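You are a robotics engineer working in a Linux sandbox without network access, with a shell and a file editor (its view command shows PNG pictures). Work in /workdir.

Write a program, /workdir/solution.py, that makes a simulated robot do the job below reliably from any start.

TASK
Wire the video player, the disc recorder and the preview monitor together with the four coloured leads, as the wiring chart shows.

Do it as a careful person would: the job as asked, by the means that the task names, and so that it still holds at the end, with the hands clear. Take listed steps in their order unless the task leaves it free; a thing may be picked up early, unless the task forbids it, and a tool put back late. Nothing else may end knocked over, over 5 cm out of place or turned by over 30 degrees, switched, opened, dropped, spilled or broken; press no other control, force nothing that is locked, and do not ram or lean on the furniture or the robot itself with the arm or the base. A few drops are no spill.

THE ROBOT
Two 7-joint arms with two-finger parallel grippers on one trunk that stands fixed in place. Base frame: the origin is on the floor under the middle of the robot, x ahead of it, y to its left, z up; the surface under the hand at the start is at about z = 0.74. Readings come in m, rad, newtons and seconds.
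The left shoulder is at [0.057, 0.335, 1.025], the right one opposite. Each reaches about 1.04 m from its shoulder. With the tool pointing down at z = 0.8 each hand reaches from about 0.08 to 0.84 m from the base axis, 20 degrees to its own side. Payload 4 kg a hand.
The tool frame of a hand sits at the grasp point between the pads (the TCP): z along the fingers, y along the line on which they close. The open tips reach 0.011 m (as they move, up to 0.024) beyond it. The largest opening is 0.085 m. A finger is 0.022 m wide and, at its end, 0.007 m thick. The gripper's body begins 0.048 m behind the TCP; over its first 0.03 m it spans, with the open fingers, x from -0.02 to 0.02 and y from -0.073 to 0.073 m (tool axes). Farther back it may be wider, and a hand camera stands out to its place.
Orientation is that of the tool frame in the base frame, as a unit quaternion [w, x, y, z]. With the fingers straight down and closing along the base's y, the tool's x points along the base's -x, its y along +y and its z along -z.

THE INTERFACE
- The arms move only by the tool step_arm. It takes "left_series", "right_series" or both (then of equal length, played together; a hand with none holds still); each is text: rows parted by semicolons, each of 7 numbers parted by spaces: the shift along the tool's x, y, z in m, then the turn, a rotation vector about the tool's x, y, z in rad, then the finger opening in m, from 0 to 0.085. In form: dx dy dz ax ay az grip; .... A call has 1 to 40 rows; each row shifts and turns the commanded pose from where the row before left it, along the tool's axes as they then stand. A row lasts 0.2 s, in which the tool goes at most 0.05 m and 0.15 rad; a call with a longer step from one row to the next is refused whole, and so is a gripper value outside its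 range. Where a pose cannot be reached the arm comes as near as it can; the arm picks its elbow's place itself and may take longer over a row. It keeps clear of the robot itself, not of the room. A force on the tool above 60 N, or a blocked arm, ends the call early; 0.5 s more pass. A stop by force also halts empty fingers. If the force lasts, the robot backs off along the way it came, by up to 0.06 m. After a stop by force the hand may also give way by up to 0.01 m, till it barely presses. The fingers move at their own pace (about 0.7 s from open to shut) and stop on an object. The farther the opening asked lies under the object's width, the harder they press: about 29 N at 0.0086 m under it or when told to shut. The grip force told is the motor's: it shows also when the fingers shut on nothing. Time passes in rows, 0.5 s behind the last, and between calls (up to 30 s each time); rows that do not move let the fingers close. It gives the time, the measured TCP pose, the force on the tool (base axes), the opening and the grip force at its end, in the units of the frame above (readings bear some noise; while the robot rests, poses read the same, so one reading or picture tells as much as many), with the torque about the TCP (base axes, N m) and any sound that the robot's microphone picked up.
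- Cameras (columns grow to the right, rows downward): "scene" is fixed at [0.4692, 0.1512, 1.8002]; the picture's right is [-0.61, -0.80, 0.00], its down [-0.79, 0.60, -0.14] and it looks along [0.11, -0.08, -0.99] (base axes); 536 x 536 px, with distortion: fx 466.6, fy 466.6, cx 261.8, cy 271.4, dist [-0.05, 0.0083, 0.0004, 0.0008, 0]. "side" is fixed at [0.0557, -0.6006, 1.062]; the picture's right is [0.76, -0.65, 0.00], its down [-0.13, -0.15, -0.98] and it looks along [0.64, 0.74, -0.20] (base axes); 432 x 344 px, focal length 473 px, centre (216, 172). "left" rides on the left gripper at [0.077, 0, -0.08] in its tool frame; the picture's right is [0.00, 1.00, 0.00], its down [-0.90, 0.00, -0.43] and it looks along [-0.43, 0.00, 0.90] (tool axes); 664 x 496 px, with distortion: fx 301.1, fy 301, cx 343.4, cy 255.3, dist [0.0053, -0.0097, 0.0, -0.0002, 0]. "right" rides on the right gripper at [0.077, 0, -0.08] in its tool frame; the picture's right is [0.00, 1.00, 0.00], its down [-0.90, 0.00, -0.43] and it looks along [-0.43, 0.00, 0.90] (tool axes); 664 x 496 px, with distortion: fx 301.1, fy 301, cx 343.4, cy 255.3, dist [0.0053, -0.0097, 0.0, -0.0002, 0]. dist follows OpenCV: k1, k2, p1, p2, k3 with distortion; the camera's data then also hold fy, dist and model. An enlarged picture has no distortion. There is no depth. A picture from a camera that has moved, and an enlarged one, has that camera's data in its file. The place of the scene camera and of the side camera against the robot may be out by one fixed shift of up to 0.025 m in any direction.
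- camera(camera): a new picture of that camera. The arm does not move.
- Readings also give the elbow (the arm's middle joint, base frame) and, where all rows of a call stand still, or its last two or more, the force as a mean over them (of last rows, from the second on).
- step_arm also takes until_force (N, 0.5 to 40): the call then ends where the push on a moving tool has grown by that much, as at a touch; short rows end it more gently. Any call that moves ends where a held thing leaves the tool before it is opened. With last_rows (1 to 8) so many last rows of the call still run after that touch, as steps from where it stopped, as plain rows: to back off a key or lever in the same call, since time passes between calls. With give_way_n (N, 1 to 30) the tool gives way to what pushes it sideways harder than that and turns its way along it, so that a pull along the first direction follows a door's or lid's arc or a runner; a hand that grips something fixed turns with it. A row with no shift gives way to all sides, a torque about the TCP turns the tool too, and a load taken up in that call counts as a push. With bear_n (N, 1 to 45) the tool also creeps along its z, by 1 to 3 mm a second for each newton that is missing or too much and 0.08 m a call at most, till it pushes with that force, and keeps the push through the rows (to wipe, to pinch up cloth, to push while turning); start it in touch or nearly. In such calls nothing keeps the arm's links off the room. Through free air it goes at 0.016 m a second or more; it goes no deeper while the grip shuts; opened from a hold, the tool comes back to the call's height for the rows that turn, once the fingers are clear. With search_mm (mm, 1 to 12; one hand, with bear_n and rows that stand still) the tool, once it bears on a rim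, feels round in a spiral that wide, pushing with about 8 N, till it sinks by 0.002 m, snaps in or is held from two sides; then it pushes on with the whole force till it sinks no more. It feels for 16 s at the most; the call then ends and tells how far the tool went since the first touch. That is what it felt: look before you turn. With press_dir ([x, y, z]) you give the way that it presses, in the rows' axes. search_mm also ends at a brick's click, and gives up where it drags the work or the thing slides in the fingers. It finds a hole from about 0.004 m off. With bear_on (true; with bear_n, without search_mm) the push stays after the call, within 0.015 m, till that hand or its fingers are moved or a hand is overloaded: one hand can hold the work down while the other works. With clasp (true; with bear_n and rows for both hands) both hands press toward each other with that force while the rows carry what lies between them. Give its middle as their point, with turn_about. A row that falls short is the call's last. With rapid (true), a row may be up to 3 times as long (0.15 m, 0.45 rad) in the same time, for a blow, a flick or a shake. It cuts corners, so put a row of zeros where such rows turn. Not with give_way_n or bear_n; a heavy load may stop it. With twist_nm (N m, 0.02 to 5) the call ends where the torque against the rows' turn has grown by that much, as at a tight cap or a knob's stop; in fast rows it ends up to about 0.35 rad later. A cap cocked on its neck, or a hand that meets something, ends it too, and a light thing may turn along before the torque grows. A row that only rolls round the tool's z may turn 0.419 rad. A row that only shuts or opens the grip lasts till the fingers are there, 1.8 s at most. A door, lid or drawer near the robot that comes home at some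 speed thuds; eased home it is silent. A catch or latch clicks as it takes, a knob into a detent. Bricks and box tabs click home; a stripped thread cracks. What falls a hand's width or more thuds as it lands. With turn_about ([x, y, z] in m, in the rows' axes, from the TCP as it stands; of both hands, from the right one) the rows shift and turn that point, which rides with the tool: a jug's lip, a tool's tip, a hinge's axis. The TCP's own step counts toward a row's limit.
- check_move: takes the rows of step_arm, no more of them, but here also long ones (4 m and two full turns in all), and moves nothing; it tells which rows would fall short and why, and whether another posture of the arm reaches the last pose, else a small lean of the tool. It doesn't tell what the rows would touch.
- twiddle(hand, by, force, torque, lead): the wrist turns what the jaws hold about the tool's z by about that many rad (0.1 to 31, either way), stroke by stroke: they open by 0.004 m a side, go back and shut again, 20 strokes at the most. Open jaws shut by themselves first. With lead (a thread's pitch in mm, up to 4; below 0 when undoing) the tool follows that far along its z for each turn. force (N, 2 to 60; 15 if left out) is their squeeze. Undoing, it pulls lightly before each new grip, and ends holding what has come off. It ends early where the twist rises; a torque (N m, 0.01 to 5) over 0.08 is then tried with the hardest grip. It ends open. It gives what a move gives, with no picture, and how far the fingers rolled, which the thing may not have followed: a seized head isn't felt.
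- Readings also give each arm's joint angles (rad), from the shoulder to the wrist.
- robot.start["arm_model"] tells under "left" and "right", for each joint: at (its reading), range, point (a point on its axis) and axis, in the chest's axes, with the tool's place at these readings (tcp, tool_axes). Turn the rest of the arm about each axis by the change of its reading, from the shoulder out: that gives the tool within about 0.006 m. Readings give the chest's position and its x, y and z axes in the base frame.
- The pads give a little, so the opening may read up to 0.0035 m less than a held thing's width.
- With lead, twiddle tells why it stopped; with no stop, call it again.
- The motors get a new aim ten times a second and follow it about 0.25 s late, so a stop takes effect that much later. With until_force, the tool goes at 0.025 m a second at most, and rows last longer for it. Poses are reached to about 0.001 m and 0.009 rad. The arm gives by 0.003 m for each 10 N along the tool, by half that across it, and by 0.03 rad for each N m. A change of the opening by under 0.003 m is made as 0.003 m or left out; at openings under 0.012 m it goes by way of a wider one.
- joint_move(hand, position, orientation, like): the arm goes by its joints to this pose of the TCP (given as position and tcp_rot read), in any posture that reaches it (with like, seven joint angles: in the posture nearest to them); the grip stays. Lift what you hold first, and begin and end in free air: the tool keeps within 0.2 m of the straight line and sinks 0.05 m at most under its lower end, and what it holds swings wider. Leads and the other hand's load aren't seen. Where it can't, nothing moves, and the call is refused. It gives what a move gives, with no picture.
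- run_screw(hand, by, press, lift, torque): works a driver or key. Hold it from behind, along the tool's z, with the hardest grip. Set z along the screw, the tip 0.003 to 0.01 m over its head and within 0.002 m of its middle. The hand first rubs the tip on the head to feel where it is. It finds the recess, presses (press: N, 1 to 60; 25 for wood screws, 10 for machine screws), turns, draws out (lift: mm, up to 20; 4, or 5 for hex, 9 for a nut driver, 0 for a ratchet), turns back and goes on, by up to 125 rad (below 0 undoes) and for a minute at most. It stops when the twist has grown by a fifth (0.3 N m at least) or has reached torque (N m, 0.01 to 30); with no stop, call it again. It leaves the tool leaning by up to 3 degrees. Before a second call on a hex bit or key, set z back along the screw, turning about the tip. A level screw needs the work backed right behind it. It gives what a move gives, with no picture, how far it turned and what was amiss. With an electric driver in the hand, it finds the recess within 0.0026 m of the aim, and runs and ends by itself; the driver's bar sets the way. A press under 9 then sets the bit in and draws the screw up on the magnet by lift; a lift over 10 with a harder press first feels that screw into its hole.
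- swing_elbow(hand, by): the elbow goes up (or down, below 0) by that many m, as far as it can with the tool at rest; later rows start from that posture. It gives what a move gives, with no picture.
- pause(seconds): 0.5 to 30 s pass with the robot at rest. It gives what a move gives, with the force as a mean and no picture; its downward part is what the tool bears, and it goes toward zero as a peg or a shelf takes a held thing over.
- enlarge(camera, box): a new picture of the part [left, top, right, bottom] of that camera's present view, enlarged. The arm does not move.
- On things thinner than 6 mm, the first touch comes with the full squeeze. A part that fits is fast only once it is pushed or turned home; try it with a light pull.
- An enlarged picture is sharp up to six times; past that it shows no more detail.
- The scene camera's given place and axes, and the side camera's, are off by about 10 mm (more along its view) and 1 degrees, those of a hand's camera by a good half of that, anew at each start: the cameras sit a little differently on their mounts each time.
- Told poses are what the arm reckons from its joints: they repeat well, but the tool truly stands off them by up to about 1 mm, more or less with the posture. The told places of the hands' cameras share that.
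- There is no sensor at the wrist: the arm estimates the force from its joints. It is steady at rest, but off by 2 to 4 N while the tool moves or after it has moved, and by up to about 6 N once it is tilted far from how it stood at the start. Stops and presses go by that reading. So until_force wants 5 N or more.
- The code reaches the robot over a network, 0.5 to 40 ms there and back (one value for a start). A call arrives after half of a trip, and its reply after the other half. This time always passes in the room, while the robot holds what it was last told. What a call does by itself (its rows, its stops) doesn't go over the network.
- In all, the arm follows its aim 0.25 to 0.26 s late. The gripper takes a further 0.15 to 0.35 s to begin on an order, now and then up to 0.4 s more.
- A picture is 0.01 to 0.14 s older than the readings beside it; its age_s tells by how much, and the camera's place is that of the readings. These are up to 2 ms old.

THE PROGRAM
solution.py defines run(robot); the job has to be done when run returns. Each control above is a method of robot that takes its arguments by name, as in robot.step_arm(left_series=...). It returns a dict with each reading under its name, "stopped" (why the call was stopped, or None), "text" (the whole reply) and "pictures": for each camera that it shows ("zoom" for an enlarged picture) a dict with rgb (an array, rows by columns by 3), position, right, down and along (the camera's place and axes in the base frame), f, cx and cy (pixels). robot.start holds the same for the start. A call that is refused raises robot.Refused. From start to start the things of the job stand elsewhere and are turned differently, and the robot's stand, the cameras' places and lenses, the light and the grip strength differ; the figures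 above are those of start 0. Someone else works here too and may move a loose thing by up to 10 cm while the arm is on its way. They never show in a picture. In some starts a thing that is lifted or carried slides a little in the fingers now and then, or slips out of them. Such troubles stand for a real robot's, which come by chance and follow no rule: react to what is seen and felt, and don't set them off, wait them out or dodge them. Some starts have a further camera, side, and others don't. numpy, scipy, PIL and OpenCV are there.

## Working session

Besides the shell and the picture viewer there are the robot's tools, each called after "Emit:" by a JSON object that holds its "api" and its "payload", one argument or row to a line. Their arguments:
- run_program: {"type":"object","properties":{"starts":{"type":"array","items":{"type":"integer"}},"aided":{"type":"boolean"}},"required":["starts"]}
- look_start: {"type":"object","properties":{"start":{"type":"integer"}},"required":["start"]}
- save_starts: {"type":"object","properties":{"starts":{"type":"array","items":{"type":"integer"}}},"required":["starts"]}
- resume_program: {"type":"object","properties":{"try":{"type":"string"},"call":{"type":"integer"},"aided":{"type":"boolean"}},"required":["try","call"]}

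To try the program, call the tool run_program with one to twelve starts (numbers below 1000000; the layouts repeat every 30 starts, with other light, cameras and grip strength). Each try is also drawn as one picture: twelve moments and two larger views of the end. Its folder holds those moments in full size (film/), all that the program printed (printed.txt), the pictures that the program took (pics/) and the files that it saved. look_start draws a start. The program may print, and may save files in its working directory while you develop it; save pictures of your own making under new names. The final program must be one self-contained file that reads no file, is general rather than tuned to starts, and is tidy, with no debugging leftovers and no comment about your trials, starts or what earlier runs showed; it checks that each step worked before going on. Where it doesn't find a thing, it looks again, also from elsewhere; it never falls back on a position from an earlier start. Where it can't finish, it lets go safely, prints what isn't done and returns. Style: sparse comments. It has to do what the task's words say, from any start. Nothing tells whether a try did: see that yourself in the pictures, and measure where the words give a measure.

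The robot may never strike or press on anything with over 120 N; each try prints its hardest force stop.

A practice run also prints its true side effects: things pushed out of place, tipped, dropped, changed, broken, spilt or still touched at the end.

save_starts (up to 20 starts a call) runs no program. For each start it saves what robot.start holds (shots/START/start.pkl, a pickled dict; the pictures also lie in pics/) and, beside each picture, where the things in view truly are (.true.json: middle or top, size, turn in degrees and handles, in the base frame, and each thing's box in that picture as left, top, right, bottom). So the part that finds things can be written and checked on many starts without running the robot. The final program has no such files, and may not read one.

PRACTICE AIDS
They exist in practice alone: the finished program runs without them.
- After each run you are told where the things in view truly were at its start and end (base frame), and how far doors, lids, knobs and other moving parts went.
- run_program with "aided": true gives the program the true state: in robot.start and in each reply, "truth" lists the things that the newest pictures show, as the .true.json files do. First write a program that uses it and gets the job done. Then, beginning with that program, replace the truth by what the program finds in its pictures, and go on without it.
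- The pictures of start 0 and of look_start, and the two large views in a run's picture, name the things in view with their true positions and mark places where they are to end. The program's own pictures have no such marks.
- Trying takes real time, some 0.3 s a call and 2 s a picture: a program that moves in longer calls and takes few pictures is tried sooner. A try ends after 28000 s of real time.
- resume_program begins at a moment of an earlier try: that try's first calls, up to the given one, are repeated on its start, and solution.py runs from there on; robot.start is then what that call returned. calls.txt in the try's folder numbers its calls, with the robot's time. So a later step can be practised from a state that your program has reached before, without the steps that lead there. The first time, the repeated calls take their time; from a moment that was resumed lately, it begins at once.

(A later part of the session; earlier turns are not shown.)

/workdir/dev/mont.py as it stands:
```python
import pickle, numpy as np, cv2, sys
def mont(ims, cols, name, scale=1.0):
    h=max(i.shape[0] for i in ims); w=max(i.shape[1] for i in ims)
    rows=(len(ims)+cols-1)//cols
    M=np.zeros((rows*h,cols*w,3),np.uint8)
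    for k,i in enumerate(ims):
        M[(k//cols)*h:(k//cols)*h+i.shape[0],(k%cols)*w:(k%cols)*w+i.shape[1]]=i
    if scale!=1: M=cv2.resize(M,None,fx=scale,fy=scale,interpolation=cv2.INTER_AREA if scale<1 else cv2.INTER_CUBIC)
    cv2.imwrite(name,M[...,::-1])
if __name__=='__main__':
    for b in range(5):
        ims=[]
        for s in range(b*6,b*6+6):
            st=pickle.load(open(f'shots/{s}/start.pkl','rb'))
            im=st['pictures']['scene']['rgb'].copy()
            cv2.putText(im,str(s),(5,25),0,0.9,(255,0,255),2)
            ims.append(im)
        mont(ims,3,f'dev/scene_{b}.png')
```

View /workdir/dev/scene_0.png

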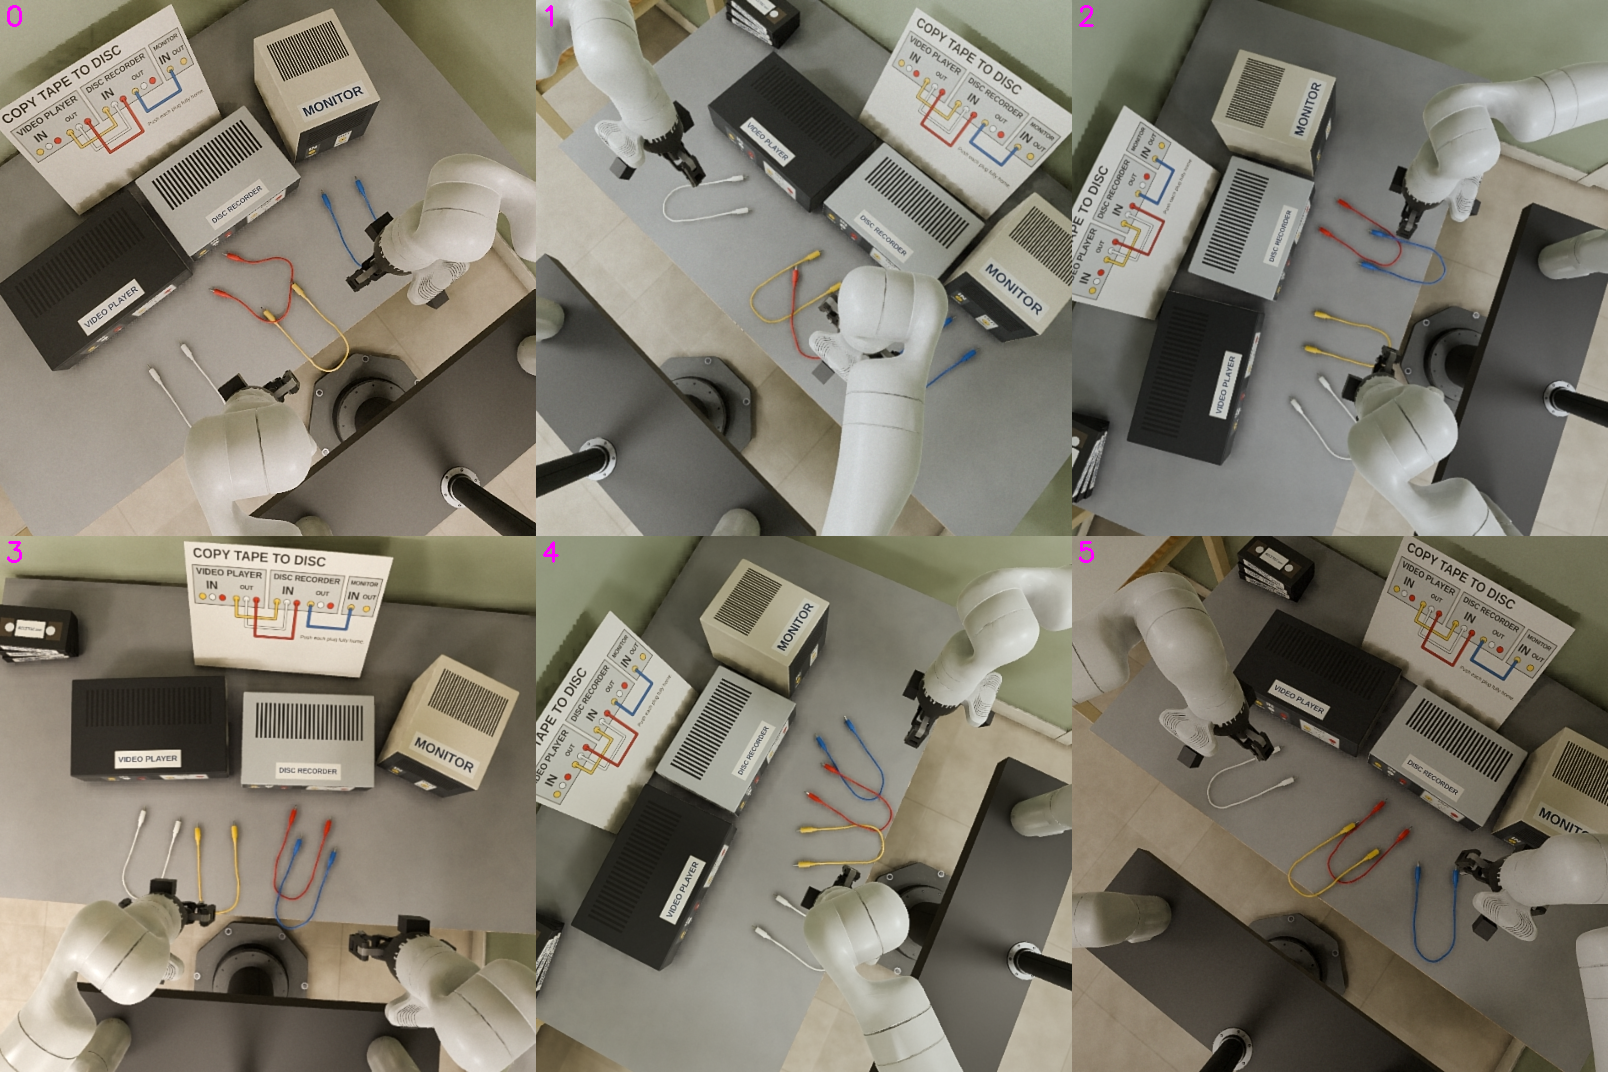

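View /workdir/dev/scene_1.png

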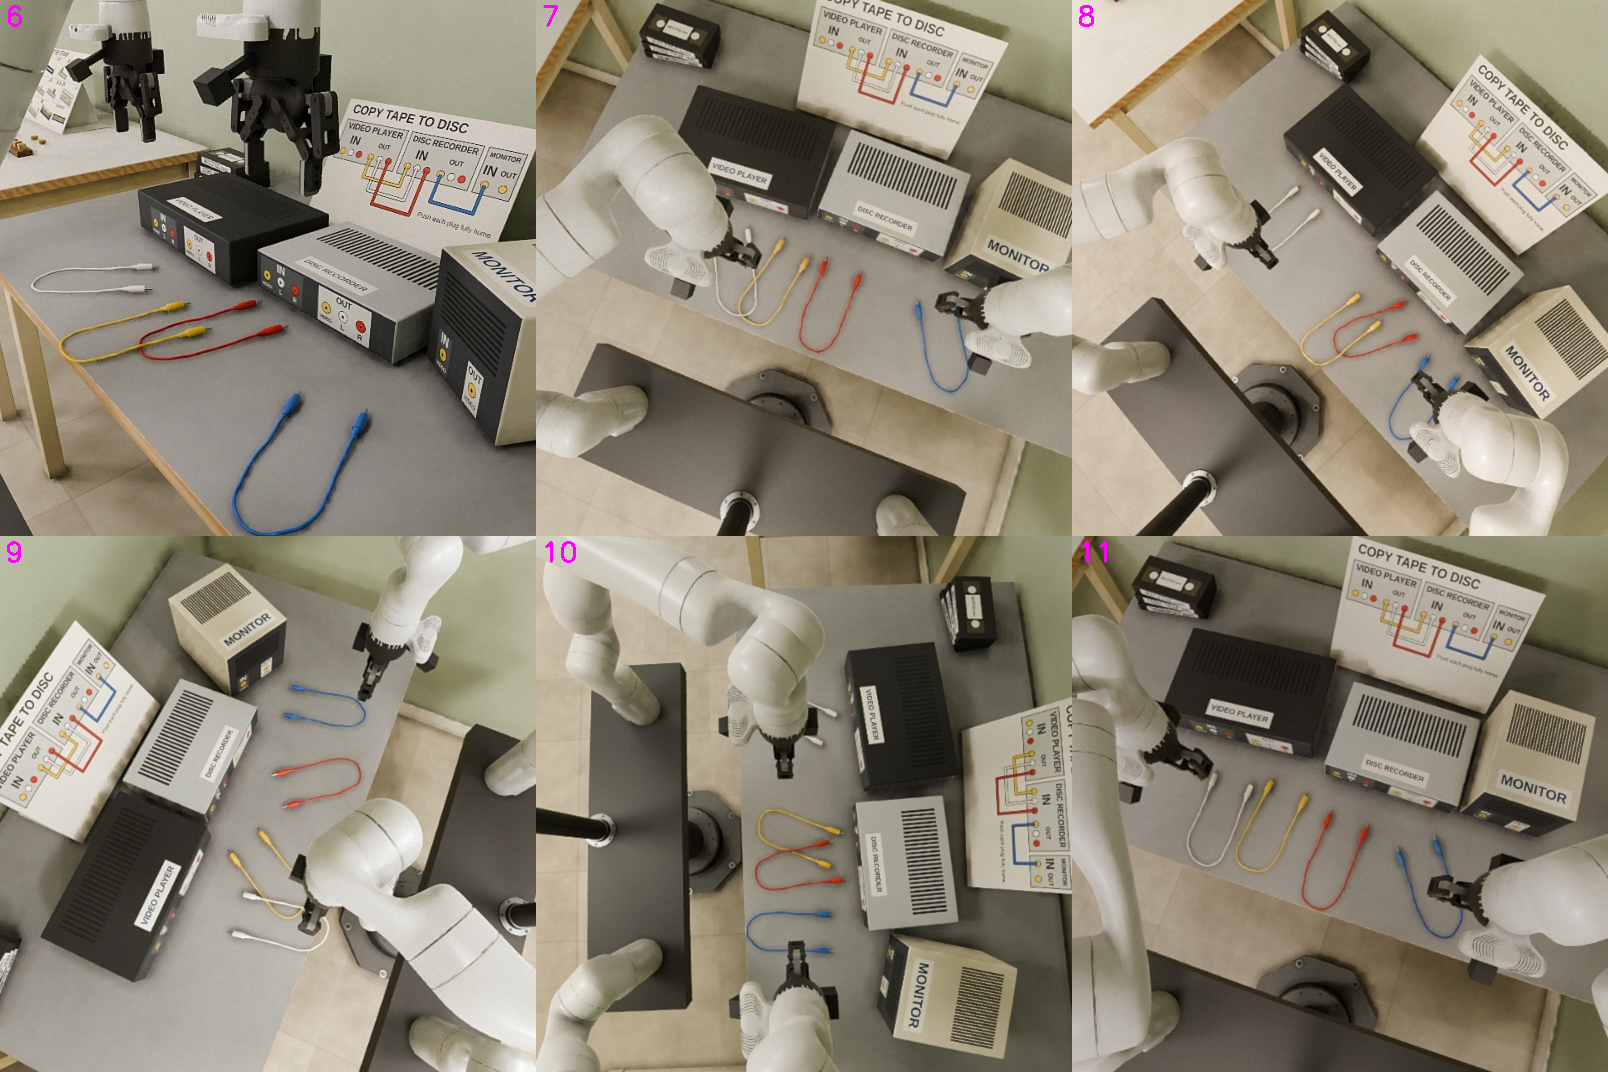

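View /workdir/dev/scene_2.png

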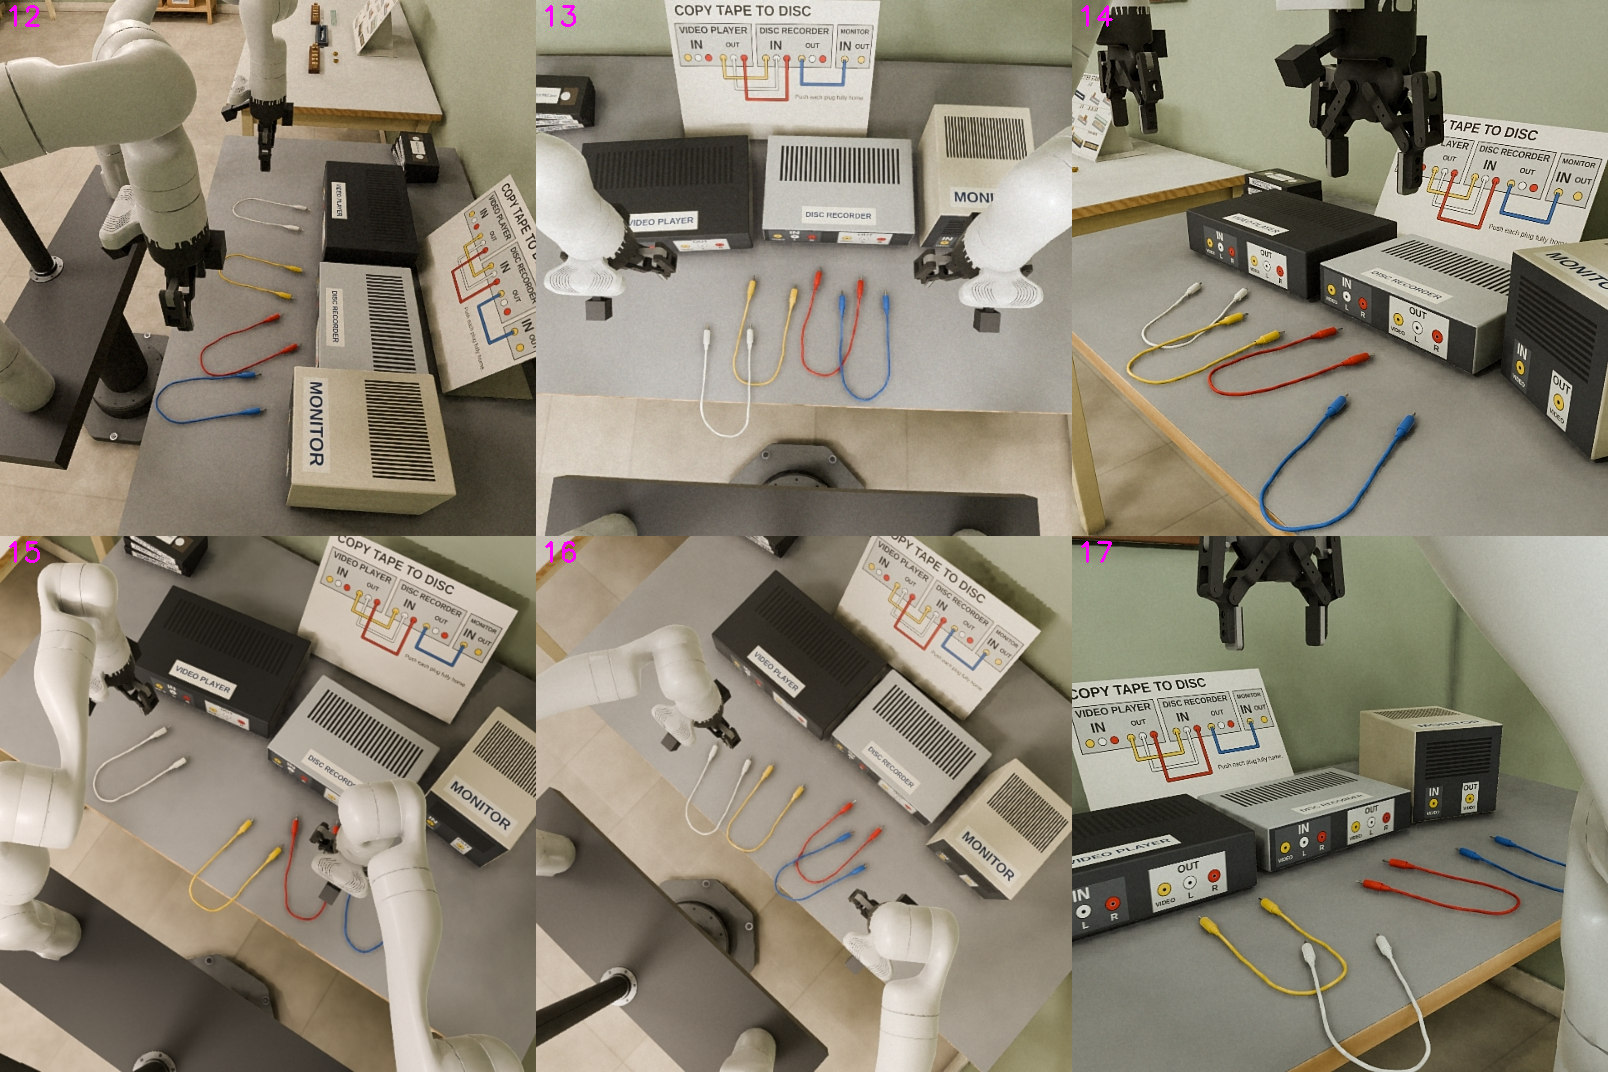

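View /workdir/dev/scene_3.png

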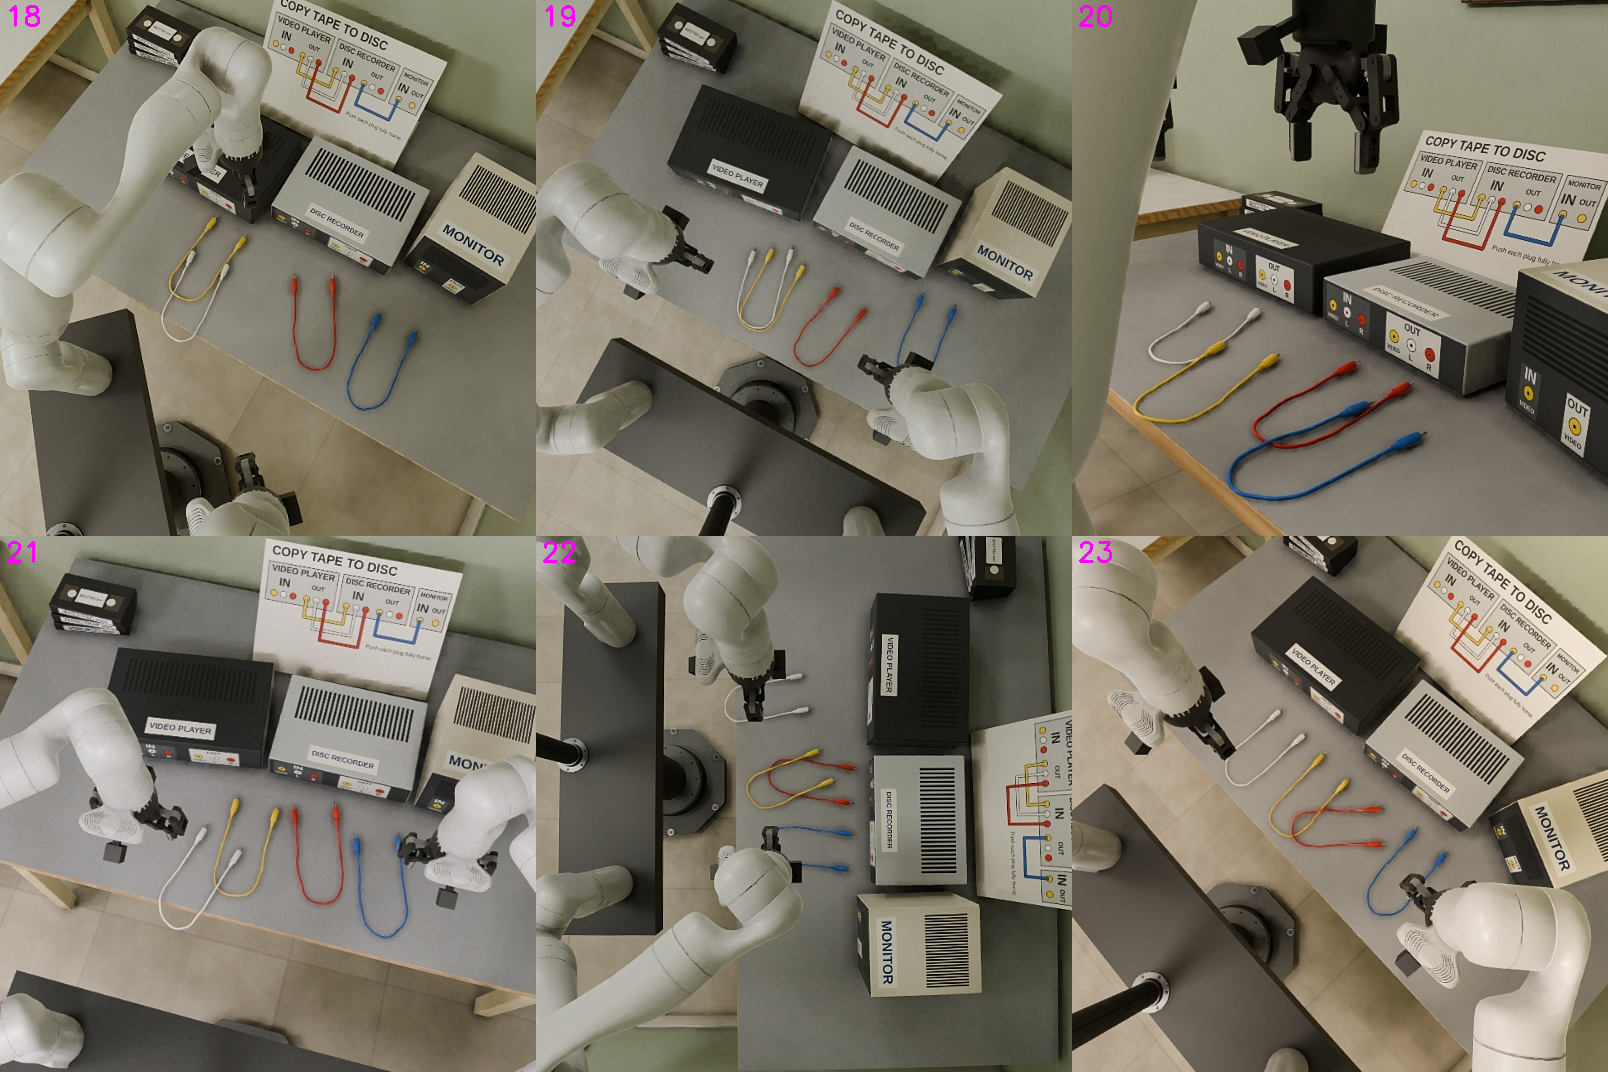

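View /workdir/dev/scene_4.png

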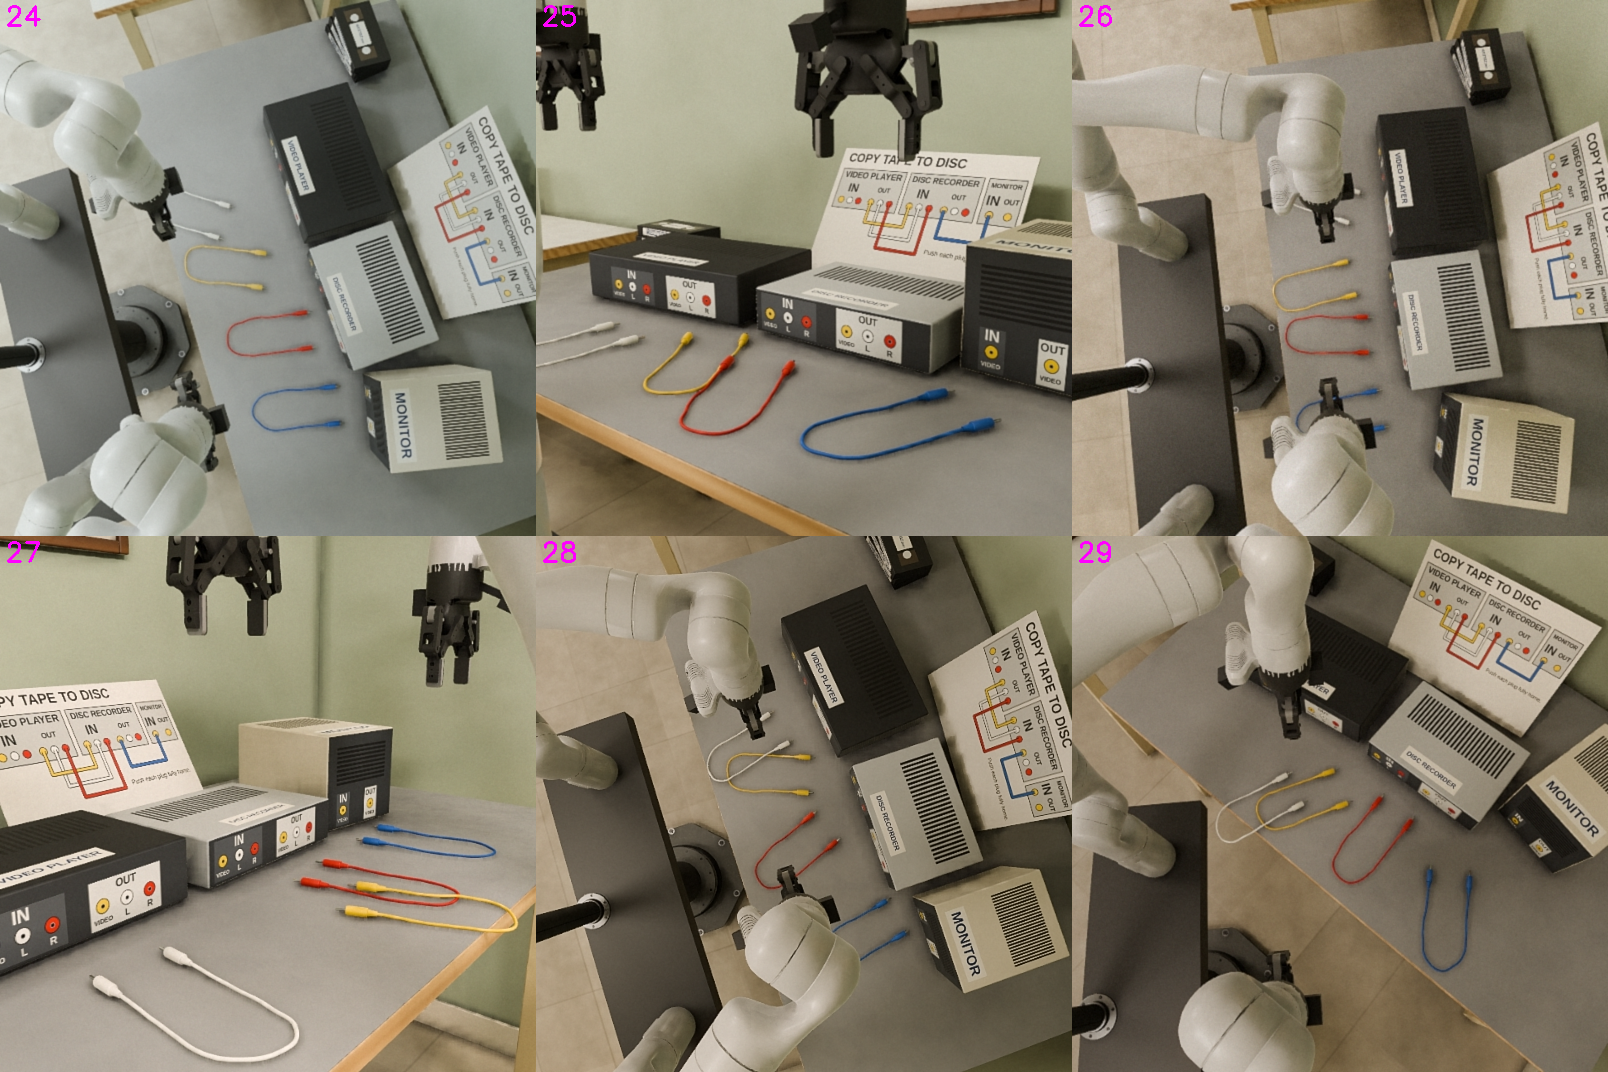

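```bash
cd /workdir; cat > dev/base.py <<'E'
import time, pickle
import numpy as np, cv2
from scipy.spatial.transform import Rotation as Rot

def rv(v): return Rot.from_rotvec(v).as_matrix()
def tool_rot(yaw, tilt):
    return rv([0,0,yaw]) @ rv([0,-tilt,0]) @ np.diag([-1.,1,-1])
class H:
    def __init__(s, robot):
        s.r=robot; s.st=dict(robot.start); s.grip={'left':0.085,'right':0.085}; s.log=[]
    def pose(s,h):
        q=s.st[h+'_tcp_rot']
        return np.array(s.st[h+'_position'],float), Rot.from_quat([q[1],q[2],q[3],q[0]]).as_matrix()
    def rows(s,h,p1,R1,grip,step=0.04,turn=0.12,start=None):
        p,R=start or s.pose(h)
        if R1 is None: R1=R
        a=Rot.from_matrix(R.T@R1).as_rotvec(); d=np.array(p1)-p
        n=max(1,int(np.ceil(max(np.linalg.norm(d)/step,np.linalg.norm(a)/turn))))
        out=[]
        for i in range(n):
            out.append([*(R.T@d/n),*(a/n),grip]); R=R@rv(a/n)
        return out
    def step(s,h,rows,**k):
        t=time.time()
        txt='; '.join(' '.join('%.6f'%v for v in r) for r in rows)
        o=s.r.step_arm(**{h+'_series':txt},**k)
        s.st.update(o); s.grip[h]=rows[-1][6]
        print('step',h,len(rows),k,'dt %.1f'%(time.time()-t),'clk',o['clock'],o['stopped'],o[h+'_position'],o[h+'_ft_force'],o[h+'_grip_width'],o[h+'_grip_force'],list(o.get('pictures',{})))
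        return o
    def move(s,h,p,R=None,grip=None,step=0.04,**k):
        return s.step(h,s.rows(h,p,R,s.grip[h] if grip is None else grip,step),**k)
    def snap(s,cam,box=None,tag=''):
        t=time.time()
        o=s.r.camera(camera=cam) if box is None else s.r.enlarge(camera=cam,box=box)
        s.st.update(o)
        pic=list(o['pictures'].values())[0]
        s.log.append(dict(tag=tag,cam=cam,box=box,pic=pic,st={k:v for k,v in s.st.items() if k not in('pictures',)}))
        print('snap',cam,box,'dt %.1f'%(time.time()-t),list(o),pic['rgb'].shape,{k:v for k,v in pic.items() if k!='rgb'})
        return o
    def save(s): pickle.dump(s.log,open('log.pkl','wb'))
E
cat dev/base.py > solution.py; cat >> solution.py <<'E'
def run(robot):
    h=H(robot)
    print(robot.start.get('truth'))
    R=tool_rot(0,np.radians(30))
    o=h.move('right',[0.60,-0.0,0.86],R)
    print(o['text'])
    print(h.pose('right')[1]-R)
    o=h.snap('right'); print(o['text'])
    h.move('right',[0.62,0.0,0.80],R)
    h.snap('right')
    o=h.snap('right',[232,165,454,331]); print(o['text'])
    h.snap('scene')
    h.move('right',[0.62,-0.2,0.80],tool_rot(-0.3,np.radians(30)),grip=0.03)
    h.snap('right')
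    h.snap('right',[232,265,454,431])
    h.snap('right',[288,300,398,383])
    h.snap('side')
    h.move('left',[0.62,0.25,0.80],R,grip=0.0)
    h.snap('left')
    h.snap('left',[232,265,454,431])
    h.save()
E
```

```text
(no output)
```

Emit:
{"api": "run_program", "payload": {
  "starts": [0],
  "aided": true
}}

```text
start 0: the program ran to its end; ended at 9 s after 14 calls; force stops 0; side effects: none; picture: runs/003_start0/film.png
truly, at the start (base frame, m): white phono lead middle [0.436, 0.356, 0.743]; white phono plug middle [0.555, 0.403, 0.746], turned -89.0 degrees; white phono plug middle [0.557, 0.313, 0.746], turned -89.0 degrees; yellow phono lead middle [0.392, 0.055, 0.742]; yellow phono plug middle [0.506, 0.113, 0.746], turned -83.0 degrees; yellow phono plug middle [0.517, 0.024, 0.746], turned -83.0 degrees; red phono lead middle [0.553, 0.074, 0.745]; red phono plug middle [0.617, 0.174, 0.746], turned -56.0 degrees; red phono plug middle [0.667, 0.1, 0.746], turned -56.0 degrees; blue phono lead middle [0.519, -0.178, 0.743]; blue phono plug middle [0.647, -0.162, 0.746], turned -103.0 degrees; blue phono plug middle [0.626, -0.25, 0.746], turned -103.0 degrees
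truly, at the end (base frame, m): white phono lead middle [0.436, 0.356, 0.743]; white phono plug middle [0.555, 0.403, 0.746], turned -89.0 degrees; white phono plug middle [0.557, 0.313, 0.746], turned -89.0 degrees; yellow phono lead middle [0.392, 0.055, 0.742]; yellow phono plug middle [0.506, 0.113, 0.746], turned -83.0 degrees; yellow phono plug middle [0.517, 0.024, 0.746], turned -83.0 degrees; red phono lead middle [0.553, 0.074, 0.745]; red phono plug middle [0.617, 0.174, 0.746], turned -56.0 degrees; red phono plug middle [0.667, 0.1, 0.746], turned -56.0 degrees; blue phono lead middle [0.519, -0.178, 0.743]; blue phono plug middle [0.647, -0.162, 0.746], turned -103.0 degrees; blue phono plug middle [0.626, -0.25, 0.746], turned -103.0 degrees; video player middle [0.798, 0.38, 0.786], turned -89.0 degrees; preview monitor middle [0.859, -0.273, 0.83], turned -103.0 degrees; disc recorder middle [0.82, 0.025, 0.779], turned -90.0 degrees; wiring chart middle [1.06, 0.124, 0.873], turned -92.0 degrees
model': 'radial', 'age_s': 0.057}
step right 6 {} dt 0.4 clk 5.0 None [0.6192, -0.2006, 0.8003] [-1.2, 0.3, -0.1] 0.0304 0.0 []
snap right None dt 0.4 ['stopped', 'text', 'taken', 'truth', 'pictures'] (496, 664, 3) {'position': array([ 0.517 , -0.1695,  0.8316]), 'right': array([0.2928, 0.9562, 0.0029]), 'down': array([ 0.5391, -0.1676,  0.8255]), 'along': array([ 0.7898, -0.2401, -0.5645]), 'f': 301.1, 'cx': 343.4, 'cy': 255.3, 'fy': 301.0, 'dist': array([ 0.0053, -0.0097,  0.    , -0.0002,  0.    ]), 'model': 'radial', 'age_s': 0.03}
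snap right [232, 265, 454, 431] dt 0.4 ['stopped', 'text', '2.99 times; it has an f, cx and cy of its own', 'truth', 'pictures'] (498, 664, 3) {'position': array([ 0.517 , -0.1695,  0.8316]), 'right': array([0.2931, 0.9561, 0.0026]), 'down': array([ 0.5391, -0.1675,  0.8255]), 'along': array([ 0.7897, -0.2405, -0.5645]), 'f': 900.9, 'cx': 332.9, 'cy': -28.5, 'age_s': 0.047}
snap right [288, 300, 398, 383] dt 0.4 ['stopped', 'text', '6.00 times; it has an f, cx and cy of its own', 'truth', 'pictures'] (498, 664, 3) {'position': array([ 0.5171, -0.1694,  0.8317]), 'right': array([0.2931, 0.9561, 0.0026]), 'down': array([ 0.539 , -0.1675,  0.8255]), 'along': array([ 0.7897, -0.2405, -0.5644]), 'f': 1807.9, 'cx': 334.2, 'cy': -268.7, 'age_s': 0.03}
snap side None dt 0.2 ['stopped', 'text', 'taken', 'truth', 'pictures'] (344, 432, 3) {'position': array([ 0.0557, -0.6006,  1.062 ]), 'right': array([ 0.7577, -0.6526,  0.    ]), 'down': array([-0.1298, -0.1507, -0.98  ]), 'along': array([ 0.6396,  0.7425, -0.1989]), 'f': 472.6, 'cx': 216.0, 'cy': 172.0, 'age_s': 0.083}
step left 10 {} dt 0.7 clk 8.8 None [0.6201, 0.25, 0.8004] [-0.4, -2.3, -1.5] 0.0 22.9 []
snap left None dt 0.7 ['stopped', 'text', 'taken', 'truth', 'pictures'] (496, 664, 3) {'position': array([0.5139, 0.2487, 0.831 ]), 'right': array([-3.4e-03,  1.0e+00,  2.0e-04]), 'down': array([0.5704, 0.0018, 0.8213]), 'along': array([ 0.8213,  0.003 , -0.5704]), 'f': 301.1, 'cx': 343.4, 'cy': 255.3, 'fy': 301.0, 'dist': array([ 0.0053, -0.0097,  0.    , -0.0002,  0.    ]), 'model': 'radial', 'age_s': 0.052}
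snap left [232, 265, 454, 431] dt 0.4 ['stopped', 'text', '2.99 times; it has an f, cx and cy of its own', 'truth', 'pictures'] (498, 664, 3) {'position': array([0.5139, 0.2487, 0.8311]), 'right': array([-3.5e-03,  1.0e+00,  2.0e-04]), 'down': array([0.5704, 0.0018, 0.8214]), 'along': array([ 0.8214,  0.003 , -0.5704]), 'f': 900.9, 'cx': 332.9, 'cy': -28.5, 'age_s': 0.035}
```

```bash
cd /workdir; ls -R runs/003_start0; cat runs/003_start0/calls.txt | cut -c1-250; cut -c1-600 runs/003_start0/printed.txt | head -80
```

```text
runs/003_start0:
calls.txt
film
film.png
log.pkl
pics
printed.txt
solution.py

runs/003_start0/film:
00_0s.png
01_0s.png
02_3s.png
03_3s.png
04_3s.png
05_3s.png
06_9s.png
07_9s.png
08_9s.png
09_9s.png
10_9s.png
11_9s.png

runs/003_start0/pics:
000_left.json
000_left.png
000_right.json
000_right.png
000_scene.json
000_scene.png
000_side.json
000_side.png
002_right.json
002_right.png
004_right.json
004_right.png
005_zoom.json
005_zoom.png
006_scene.json
006_scene.png
008_right.json
008_right.png
009_zoom.json
009_zoom.png
010_zoom.json
010_zoom.png
011_side.json
011_side.png
014_left.json
014_left.png
015_zoom.json
015_zoom.png
1 2.1 s step_arm
2 2.2 s camera
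3 3.1 s step_arm
4 3.1 s camera
5 3.2 s enlarge
6 3.3 s camera
7 5.0 s step_arm
8 5.0 s camera
9 5.1 s enlarge
10 5.1 s enlarge
11 5.2 s camera
12 8.8 s step_arm
13 8.8 s camera
14 8.9 s enlarge
[{'name': 'white phono lead', 'centre': [0.436, 0.356, 0.743], 'corners': [[0.53, 0.403, 0.746], [0.376, 0.387, 0.742], [0.37, 0.323, 0.742], [0.532, 0.313, 0.746]], 'top_z': 0.746}, {'name': 'white phono plug', 'centre': [0.555, 0.403, 0.746], 'size': [0.012, 0.012, 0.054], 'yaw': -89.0, 'tilt': 90, 'foot_top_z': [0.74, 0.752]}, {'name': 'white phono plug', 'centre': [0.557, 0.313, 0.746], 'size': [0.012, 0.012, 0.054], 'yaw': -89.0, 'tilt': 90, 'foot_top_z': [0.74, 0.752]}, {'name': 'yellow phono lead', 'centre': [0.392, 0.055, 0.742], 'corners': [[0.481, 0.111, 0.746], [0.323, 0.079, 0.739]
step right 7 {} dt 0.4 clk 2.1 None [0.6, -0.0001, 0.8597] [-0.8, -0.8, -0.1] 0.0851 0.0 []
clock: 2.1
left_position: [0.3997, 0.2275, 1.1055]
left_tcp_rot: [0.0, -0.001, 1.0, 0.0]
left_ft_force: [0.0, 0.6, 0.4]
left_ft_torque: [-0.06, -0.03, 0.0]
left_grip_width: 0.0851
left_grip_force: 0.0
left_joint angles: [-0.527, 0.201, -0.997, 1.539, 0.169, 1.492, 2.667]
left_elbow: [0.124, 0.3772, 1.438]
right_position: [0.6, -0.0001, 0.8597]
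right_tcp_rot: [0.256, 0.0, 0.967, 0.002]
right_ft_force: [-0.8, -0.8, -0.1]
right_ft_torque: [0.12, -0.14, 0.07]
right_grip_width: 0.0851
right_grip_force: 0.0
right_joint angles: [0.723, 0.717, 0.033, 1.599, 0.658, 0.508, 1.909]
right_elbow: [0.2709, -0.1511, 1.3422]
right joints allow a turn about the tool's z of: [6.283, -1.396]
chest position: [-0.0, 0.0001, 1.025]
chest axes: [[1.0, 0.0001, 0.0], [-0.0001, 1.0, 0.0], [0.0, 0.0, 1.0]]
[[-2.98498868e-03 -1.02335631e-03 -5.20722466e-03]
 [ 1.02335631e-03 -7.99497116e-06  3.86556856e-03]
 [ 5.20722466e-03  3.86556856e-03 -2.97699371e-03]]
snap right None dt 0.8 ['stopped', 'text', 'taken', 'truth', 'pictures'] (496, 664, 3) {'position': array([ 4.935e-01, -5.000e-04,  8.919e-01]), 'right': array([-0.0032,  1.    ,  0.0028]), 'down': array([ 5.717e-01, -4.000e-04,  8.205e-01]), 'along': array([ 0.8205,  0.0041, -0.5717]), 'f': 301.1, 'cx': 343.4, 'cy': 255.3, 'fy': 301.0, 'dist': array([ 0.0053, -0.0097,  0.    , -0.0002,  0.    ]), 'model': 'radial', 'age_s': 0.021}
taken
step right 2 {} dt 0.3 clk 3.1 None [0.6206, 0.0008, 0.8008] [-1.5, -0.4, -0.7] 0.0851 0.0 []
snap right None dt 0.4 ['stopped', 'text', 'taken', 'truth', 'pictures'] (496, 664, 3) {'position': array([5.136e-01, 4.000e-04, 8.324e-01]), 'right': array([-0.0044,  1.    , -0.0012]), 'down': array([0.5654, 0.0034, 0.8248]), 'along': array([ 0.8248,  0.0029, -0.5654]), 'f': 301.1, 'cx': 343.4, 'cy': 255.3, 'fy': 301.0, 'dist': array([ 0.0053, -0.0097,  0.    , -0.0002,  0.    ]), 'model': 'radial', 'age_s': 0.043}
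snap right [232, 165, 454, 331] dt 0.4 ['stopped', 'text', '2.99 times; it has an f, cx and cy of its own', 'truth', 'pictures'] (498, 664, 3) {'position': array([5.135e-01, 2.000e-04, 8.323e-01]), 'right': array([-0.0043,  1.    , -0.0018]), 'down': array([0.5657, 0.0038, 0.8246]), 'along': array([ 0.8246,  0.0025, -0.5657]), 'f': 901.3, 'cx': 333.0, 'cy': 270.8, 'age_s': 0.026}
2.99 times; it has an f, cx and cy of its own
snap scene None dt 0.4 ['stopped', 'text', 'taken', 'truth', 'pictures'] (536, 536, 3) {'position': array([0.4692, 0.1512, 1.8002]), 'right': array([-0.6051, -0.7962,  0.    ]), 'down': array([-0.7885,  0.5992, -0.1388]), 'along': array([ 0.1105, -0.084 , -0.9903]), 'f': 466.6, 'cx': 261.8, 'cy': 271.4, 'fy': 466.6, 'dist': array([-0.05  ,  0.0083,  0.0004,  0.0008,  0.    ]), 'model': 'radial', 'age_s': 0.057}
step right 6 {} dt 0.4 clk 5.0 None [0.6192, -0.2006, 0.8003] [-1.2, 0.3, -0.1] 0.0304 0.0 []
snap right None dt 0.4 ['stopped', 'text', 'taken', 'truth', 'pictures'] (496, 664, 3) {'position': array([ 0.517 , -0.1695,  0.8316]), 'right': array([0.2928, 0.9562, 0.0029]), 'down': array([ 0.5391, -0.1676,  0.8255]), 'along': array([ 0.7898, -0.2401, -0.5645]), 'f': 301.1, 'cx': 343.4, 'cy': 255.3, 'fy': 301.0, 'dist': array([ 0.0053, -0.0097,  0.    , -0.0002,  0.    ]), 'model': 'radial', 'age_s': 0.03}
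snap right [232, 265, 454, 431] dt 0.4 ['stopped', 'text', '2.99 times; it has an f, cx and cy of its own', 'truth', 'pictures'] (498, 664, 3) {'position': array([ 0.517 , -0.1695,  0.8316]), 'right': array([0.2931, 0.9561, 0.0026]), 'down': array([ 0.5391, -0.1675,  0.8255]), 'along': array([ 0.7897, -0.2405, -0.5645]), 'f': 900.9, 'cx': 332.9, 'cy': -28.5, 'age_s': 0.047}
snap right [288, 300, 398, 383] dt 0.4 ['stopped', 'text', '6.00 times; it has an f, cx and cy of its own', 'truth', 'pictures'] (498, 664, 3) {'position': array([ 0.5171, -0.1694,  0.8317]), 'right': array([0.2931, 0.9561, 0.0026]), 'down': array([ 0.539 , -0.1675,  0.8255]), 'along': array([ 0.7897, -0.2405, -0.5644]), 'f': 1807.9, 'cx': 334.2, 'cy': -268.7, 'age_s': 0.03}
snap side None dt 0.2 ['stopped', 'text', 'taken', 'truth', 'pictures'] (344, 432, 3) {'position': array([ 0.0557, -0.6006,  1.062 ]), 'right': array([ 0.7577, -0.6526,  0.    ]), 'down': array([-0.1298, -0.1507, -0.98  ]), 'along': array([ 0.6396,  0.7425, -0.1989]), 'f': 472.6, 'cx': 216.0, 'cy': 172.0, 'age_s': 0.083}
step left 10 {} dt 0.7 clk 8.8 None [0.6201, 0.25, 0.8004] [-0.4, -2.3, -1.5] 0.0 22.9 []
snap left None dt 0.7 ['stopped', 'text', 'taken', 'truth', 'pictures'] (496, 664, 3) {'position': array([0.5139, 0.2487, 0.831 ]), 'right': array([-3.4e-03,  1.0e+00,  2.0e-04]), 'down': array([0.5704, 0.0018, 0.8213]), 'along': array([ 0.8213,  0.003 , -0.5704]), 'f': 301.1, 'cx': 343.4, 'cy': 255.3, 'fy': 301.0, 'dist': array([ 0.0053, -0.0097,  0.    , -0.0002,  0.    ]), 'model': 'radial', 'age_s': 0.052}
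snap left [232, 265, 454, 431] dt 0.4 ['stopped', 'text', '2.99 times; it has an f, cx and cy of its own', 'truth', 'pictures'] (498, 664, 3) {'position': array([0.5139, 0.2487, 0.8311]), 'right': array([-3.5e-03,  1.0e+00,  2.0e-04]), 'down': array([0.5704, 0.0018, 0.8214]), 'along': array([ 0.8214,  0.003 , -0.5704]), 'f': 900.9, 'cx': 332.9, 'cy': -28.5, 'age_s': 0.035}
```

```bash
cd /workdir; cat > dev/m.py <<'E'
import sys,cv2
sys.path.insert(0,'/workdir/dev')
from mont import mont
# usage: m.py out cols scale files...
mont([cv2.imread(f)[...,::-1] for f in sys.argv[4:]],int(sys.argv[2]),sys.argv[1],float(sys.argv[3]))
E
cd runs/003_start0/pics; python3 /workdir/dev/m.py /workdir/dev/v.png 3 1 002_right.png 004_right.png 005_zoom.png 008_right.png 009_zoom.png 010_zoom.png 011_side.png 014_left.png 015_zoom.png
```

```text
(no output)
```

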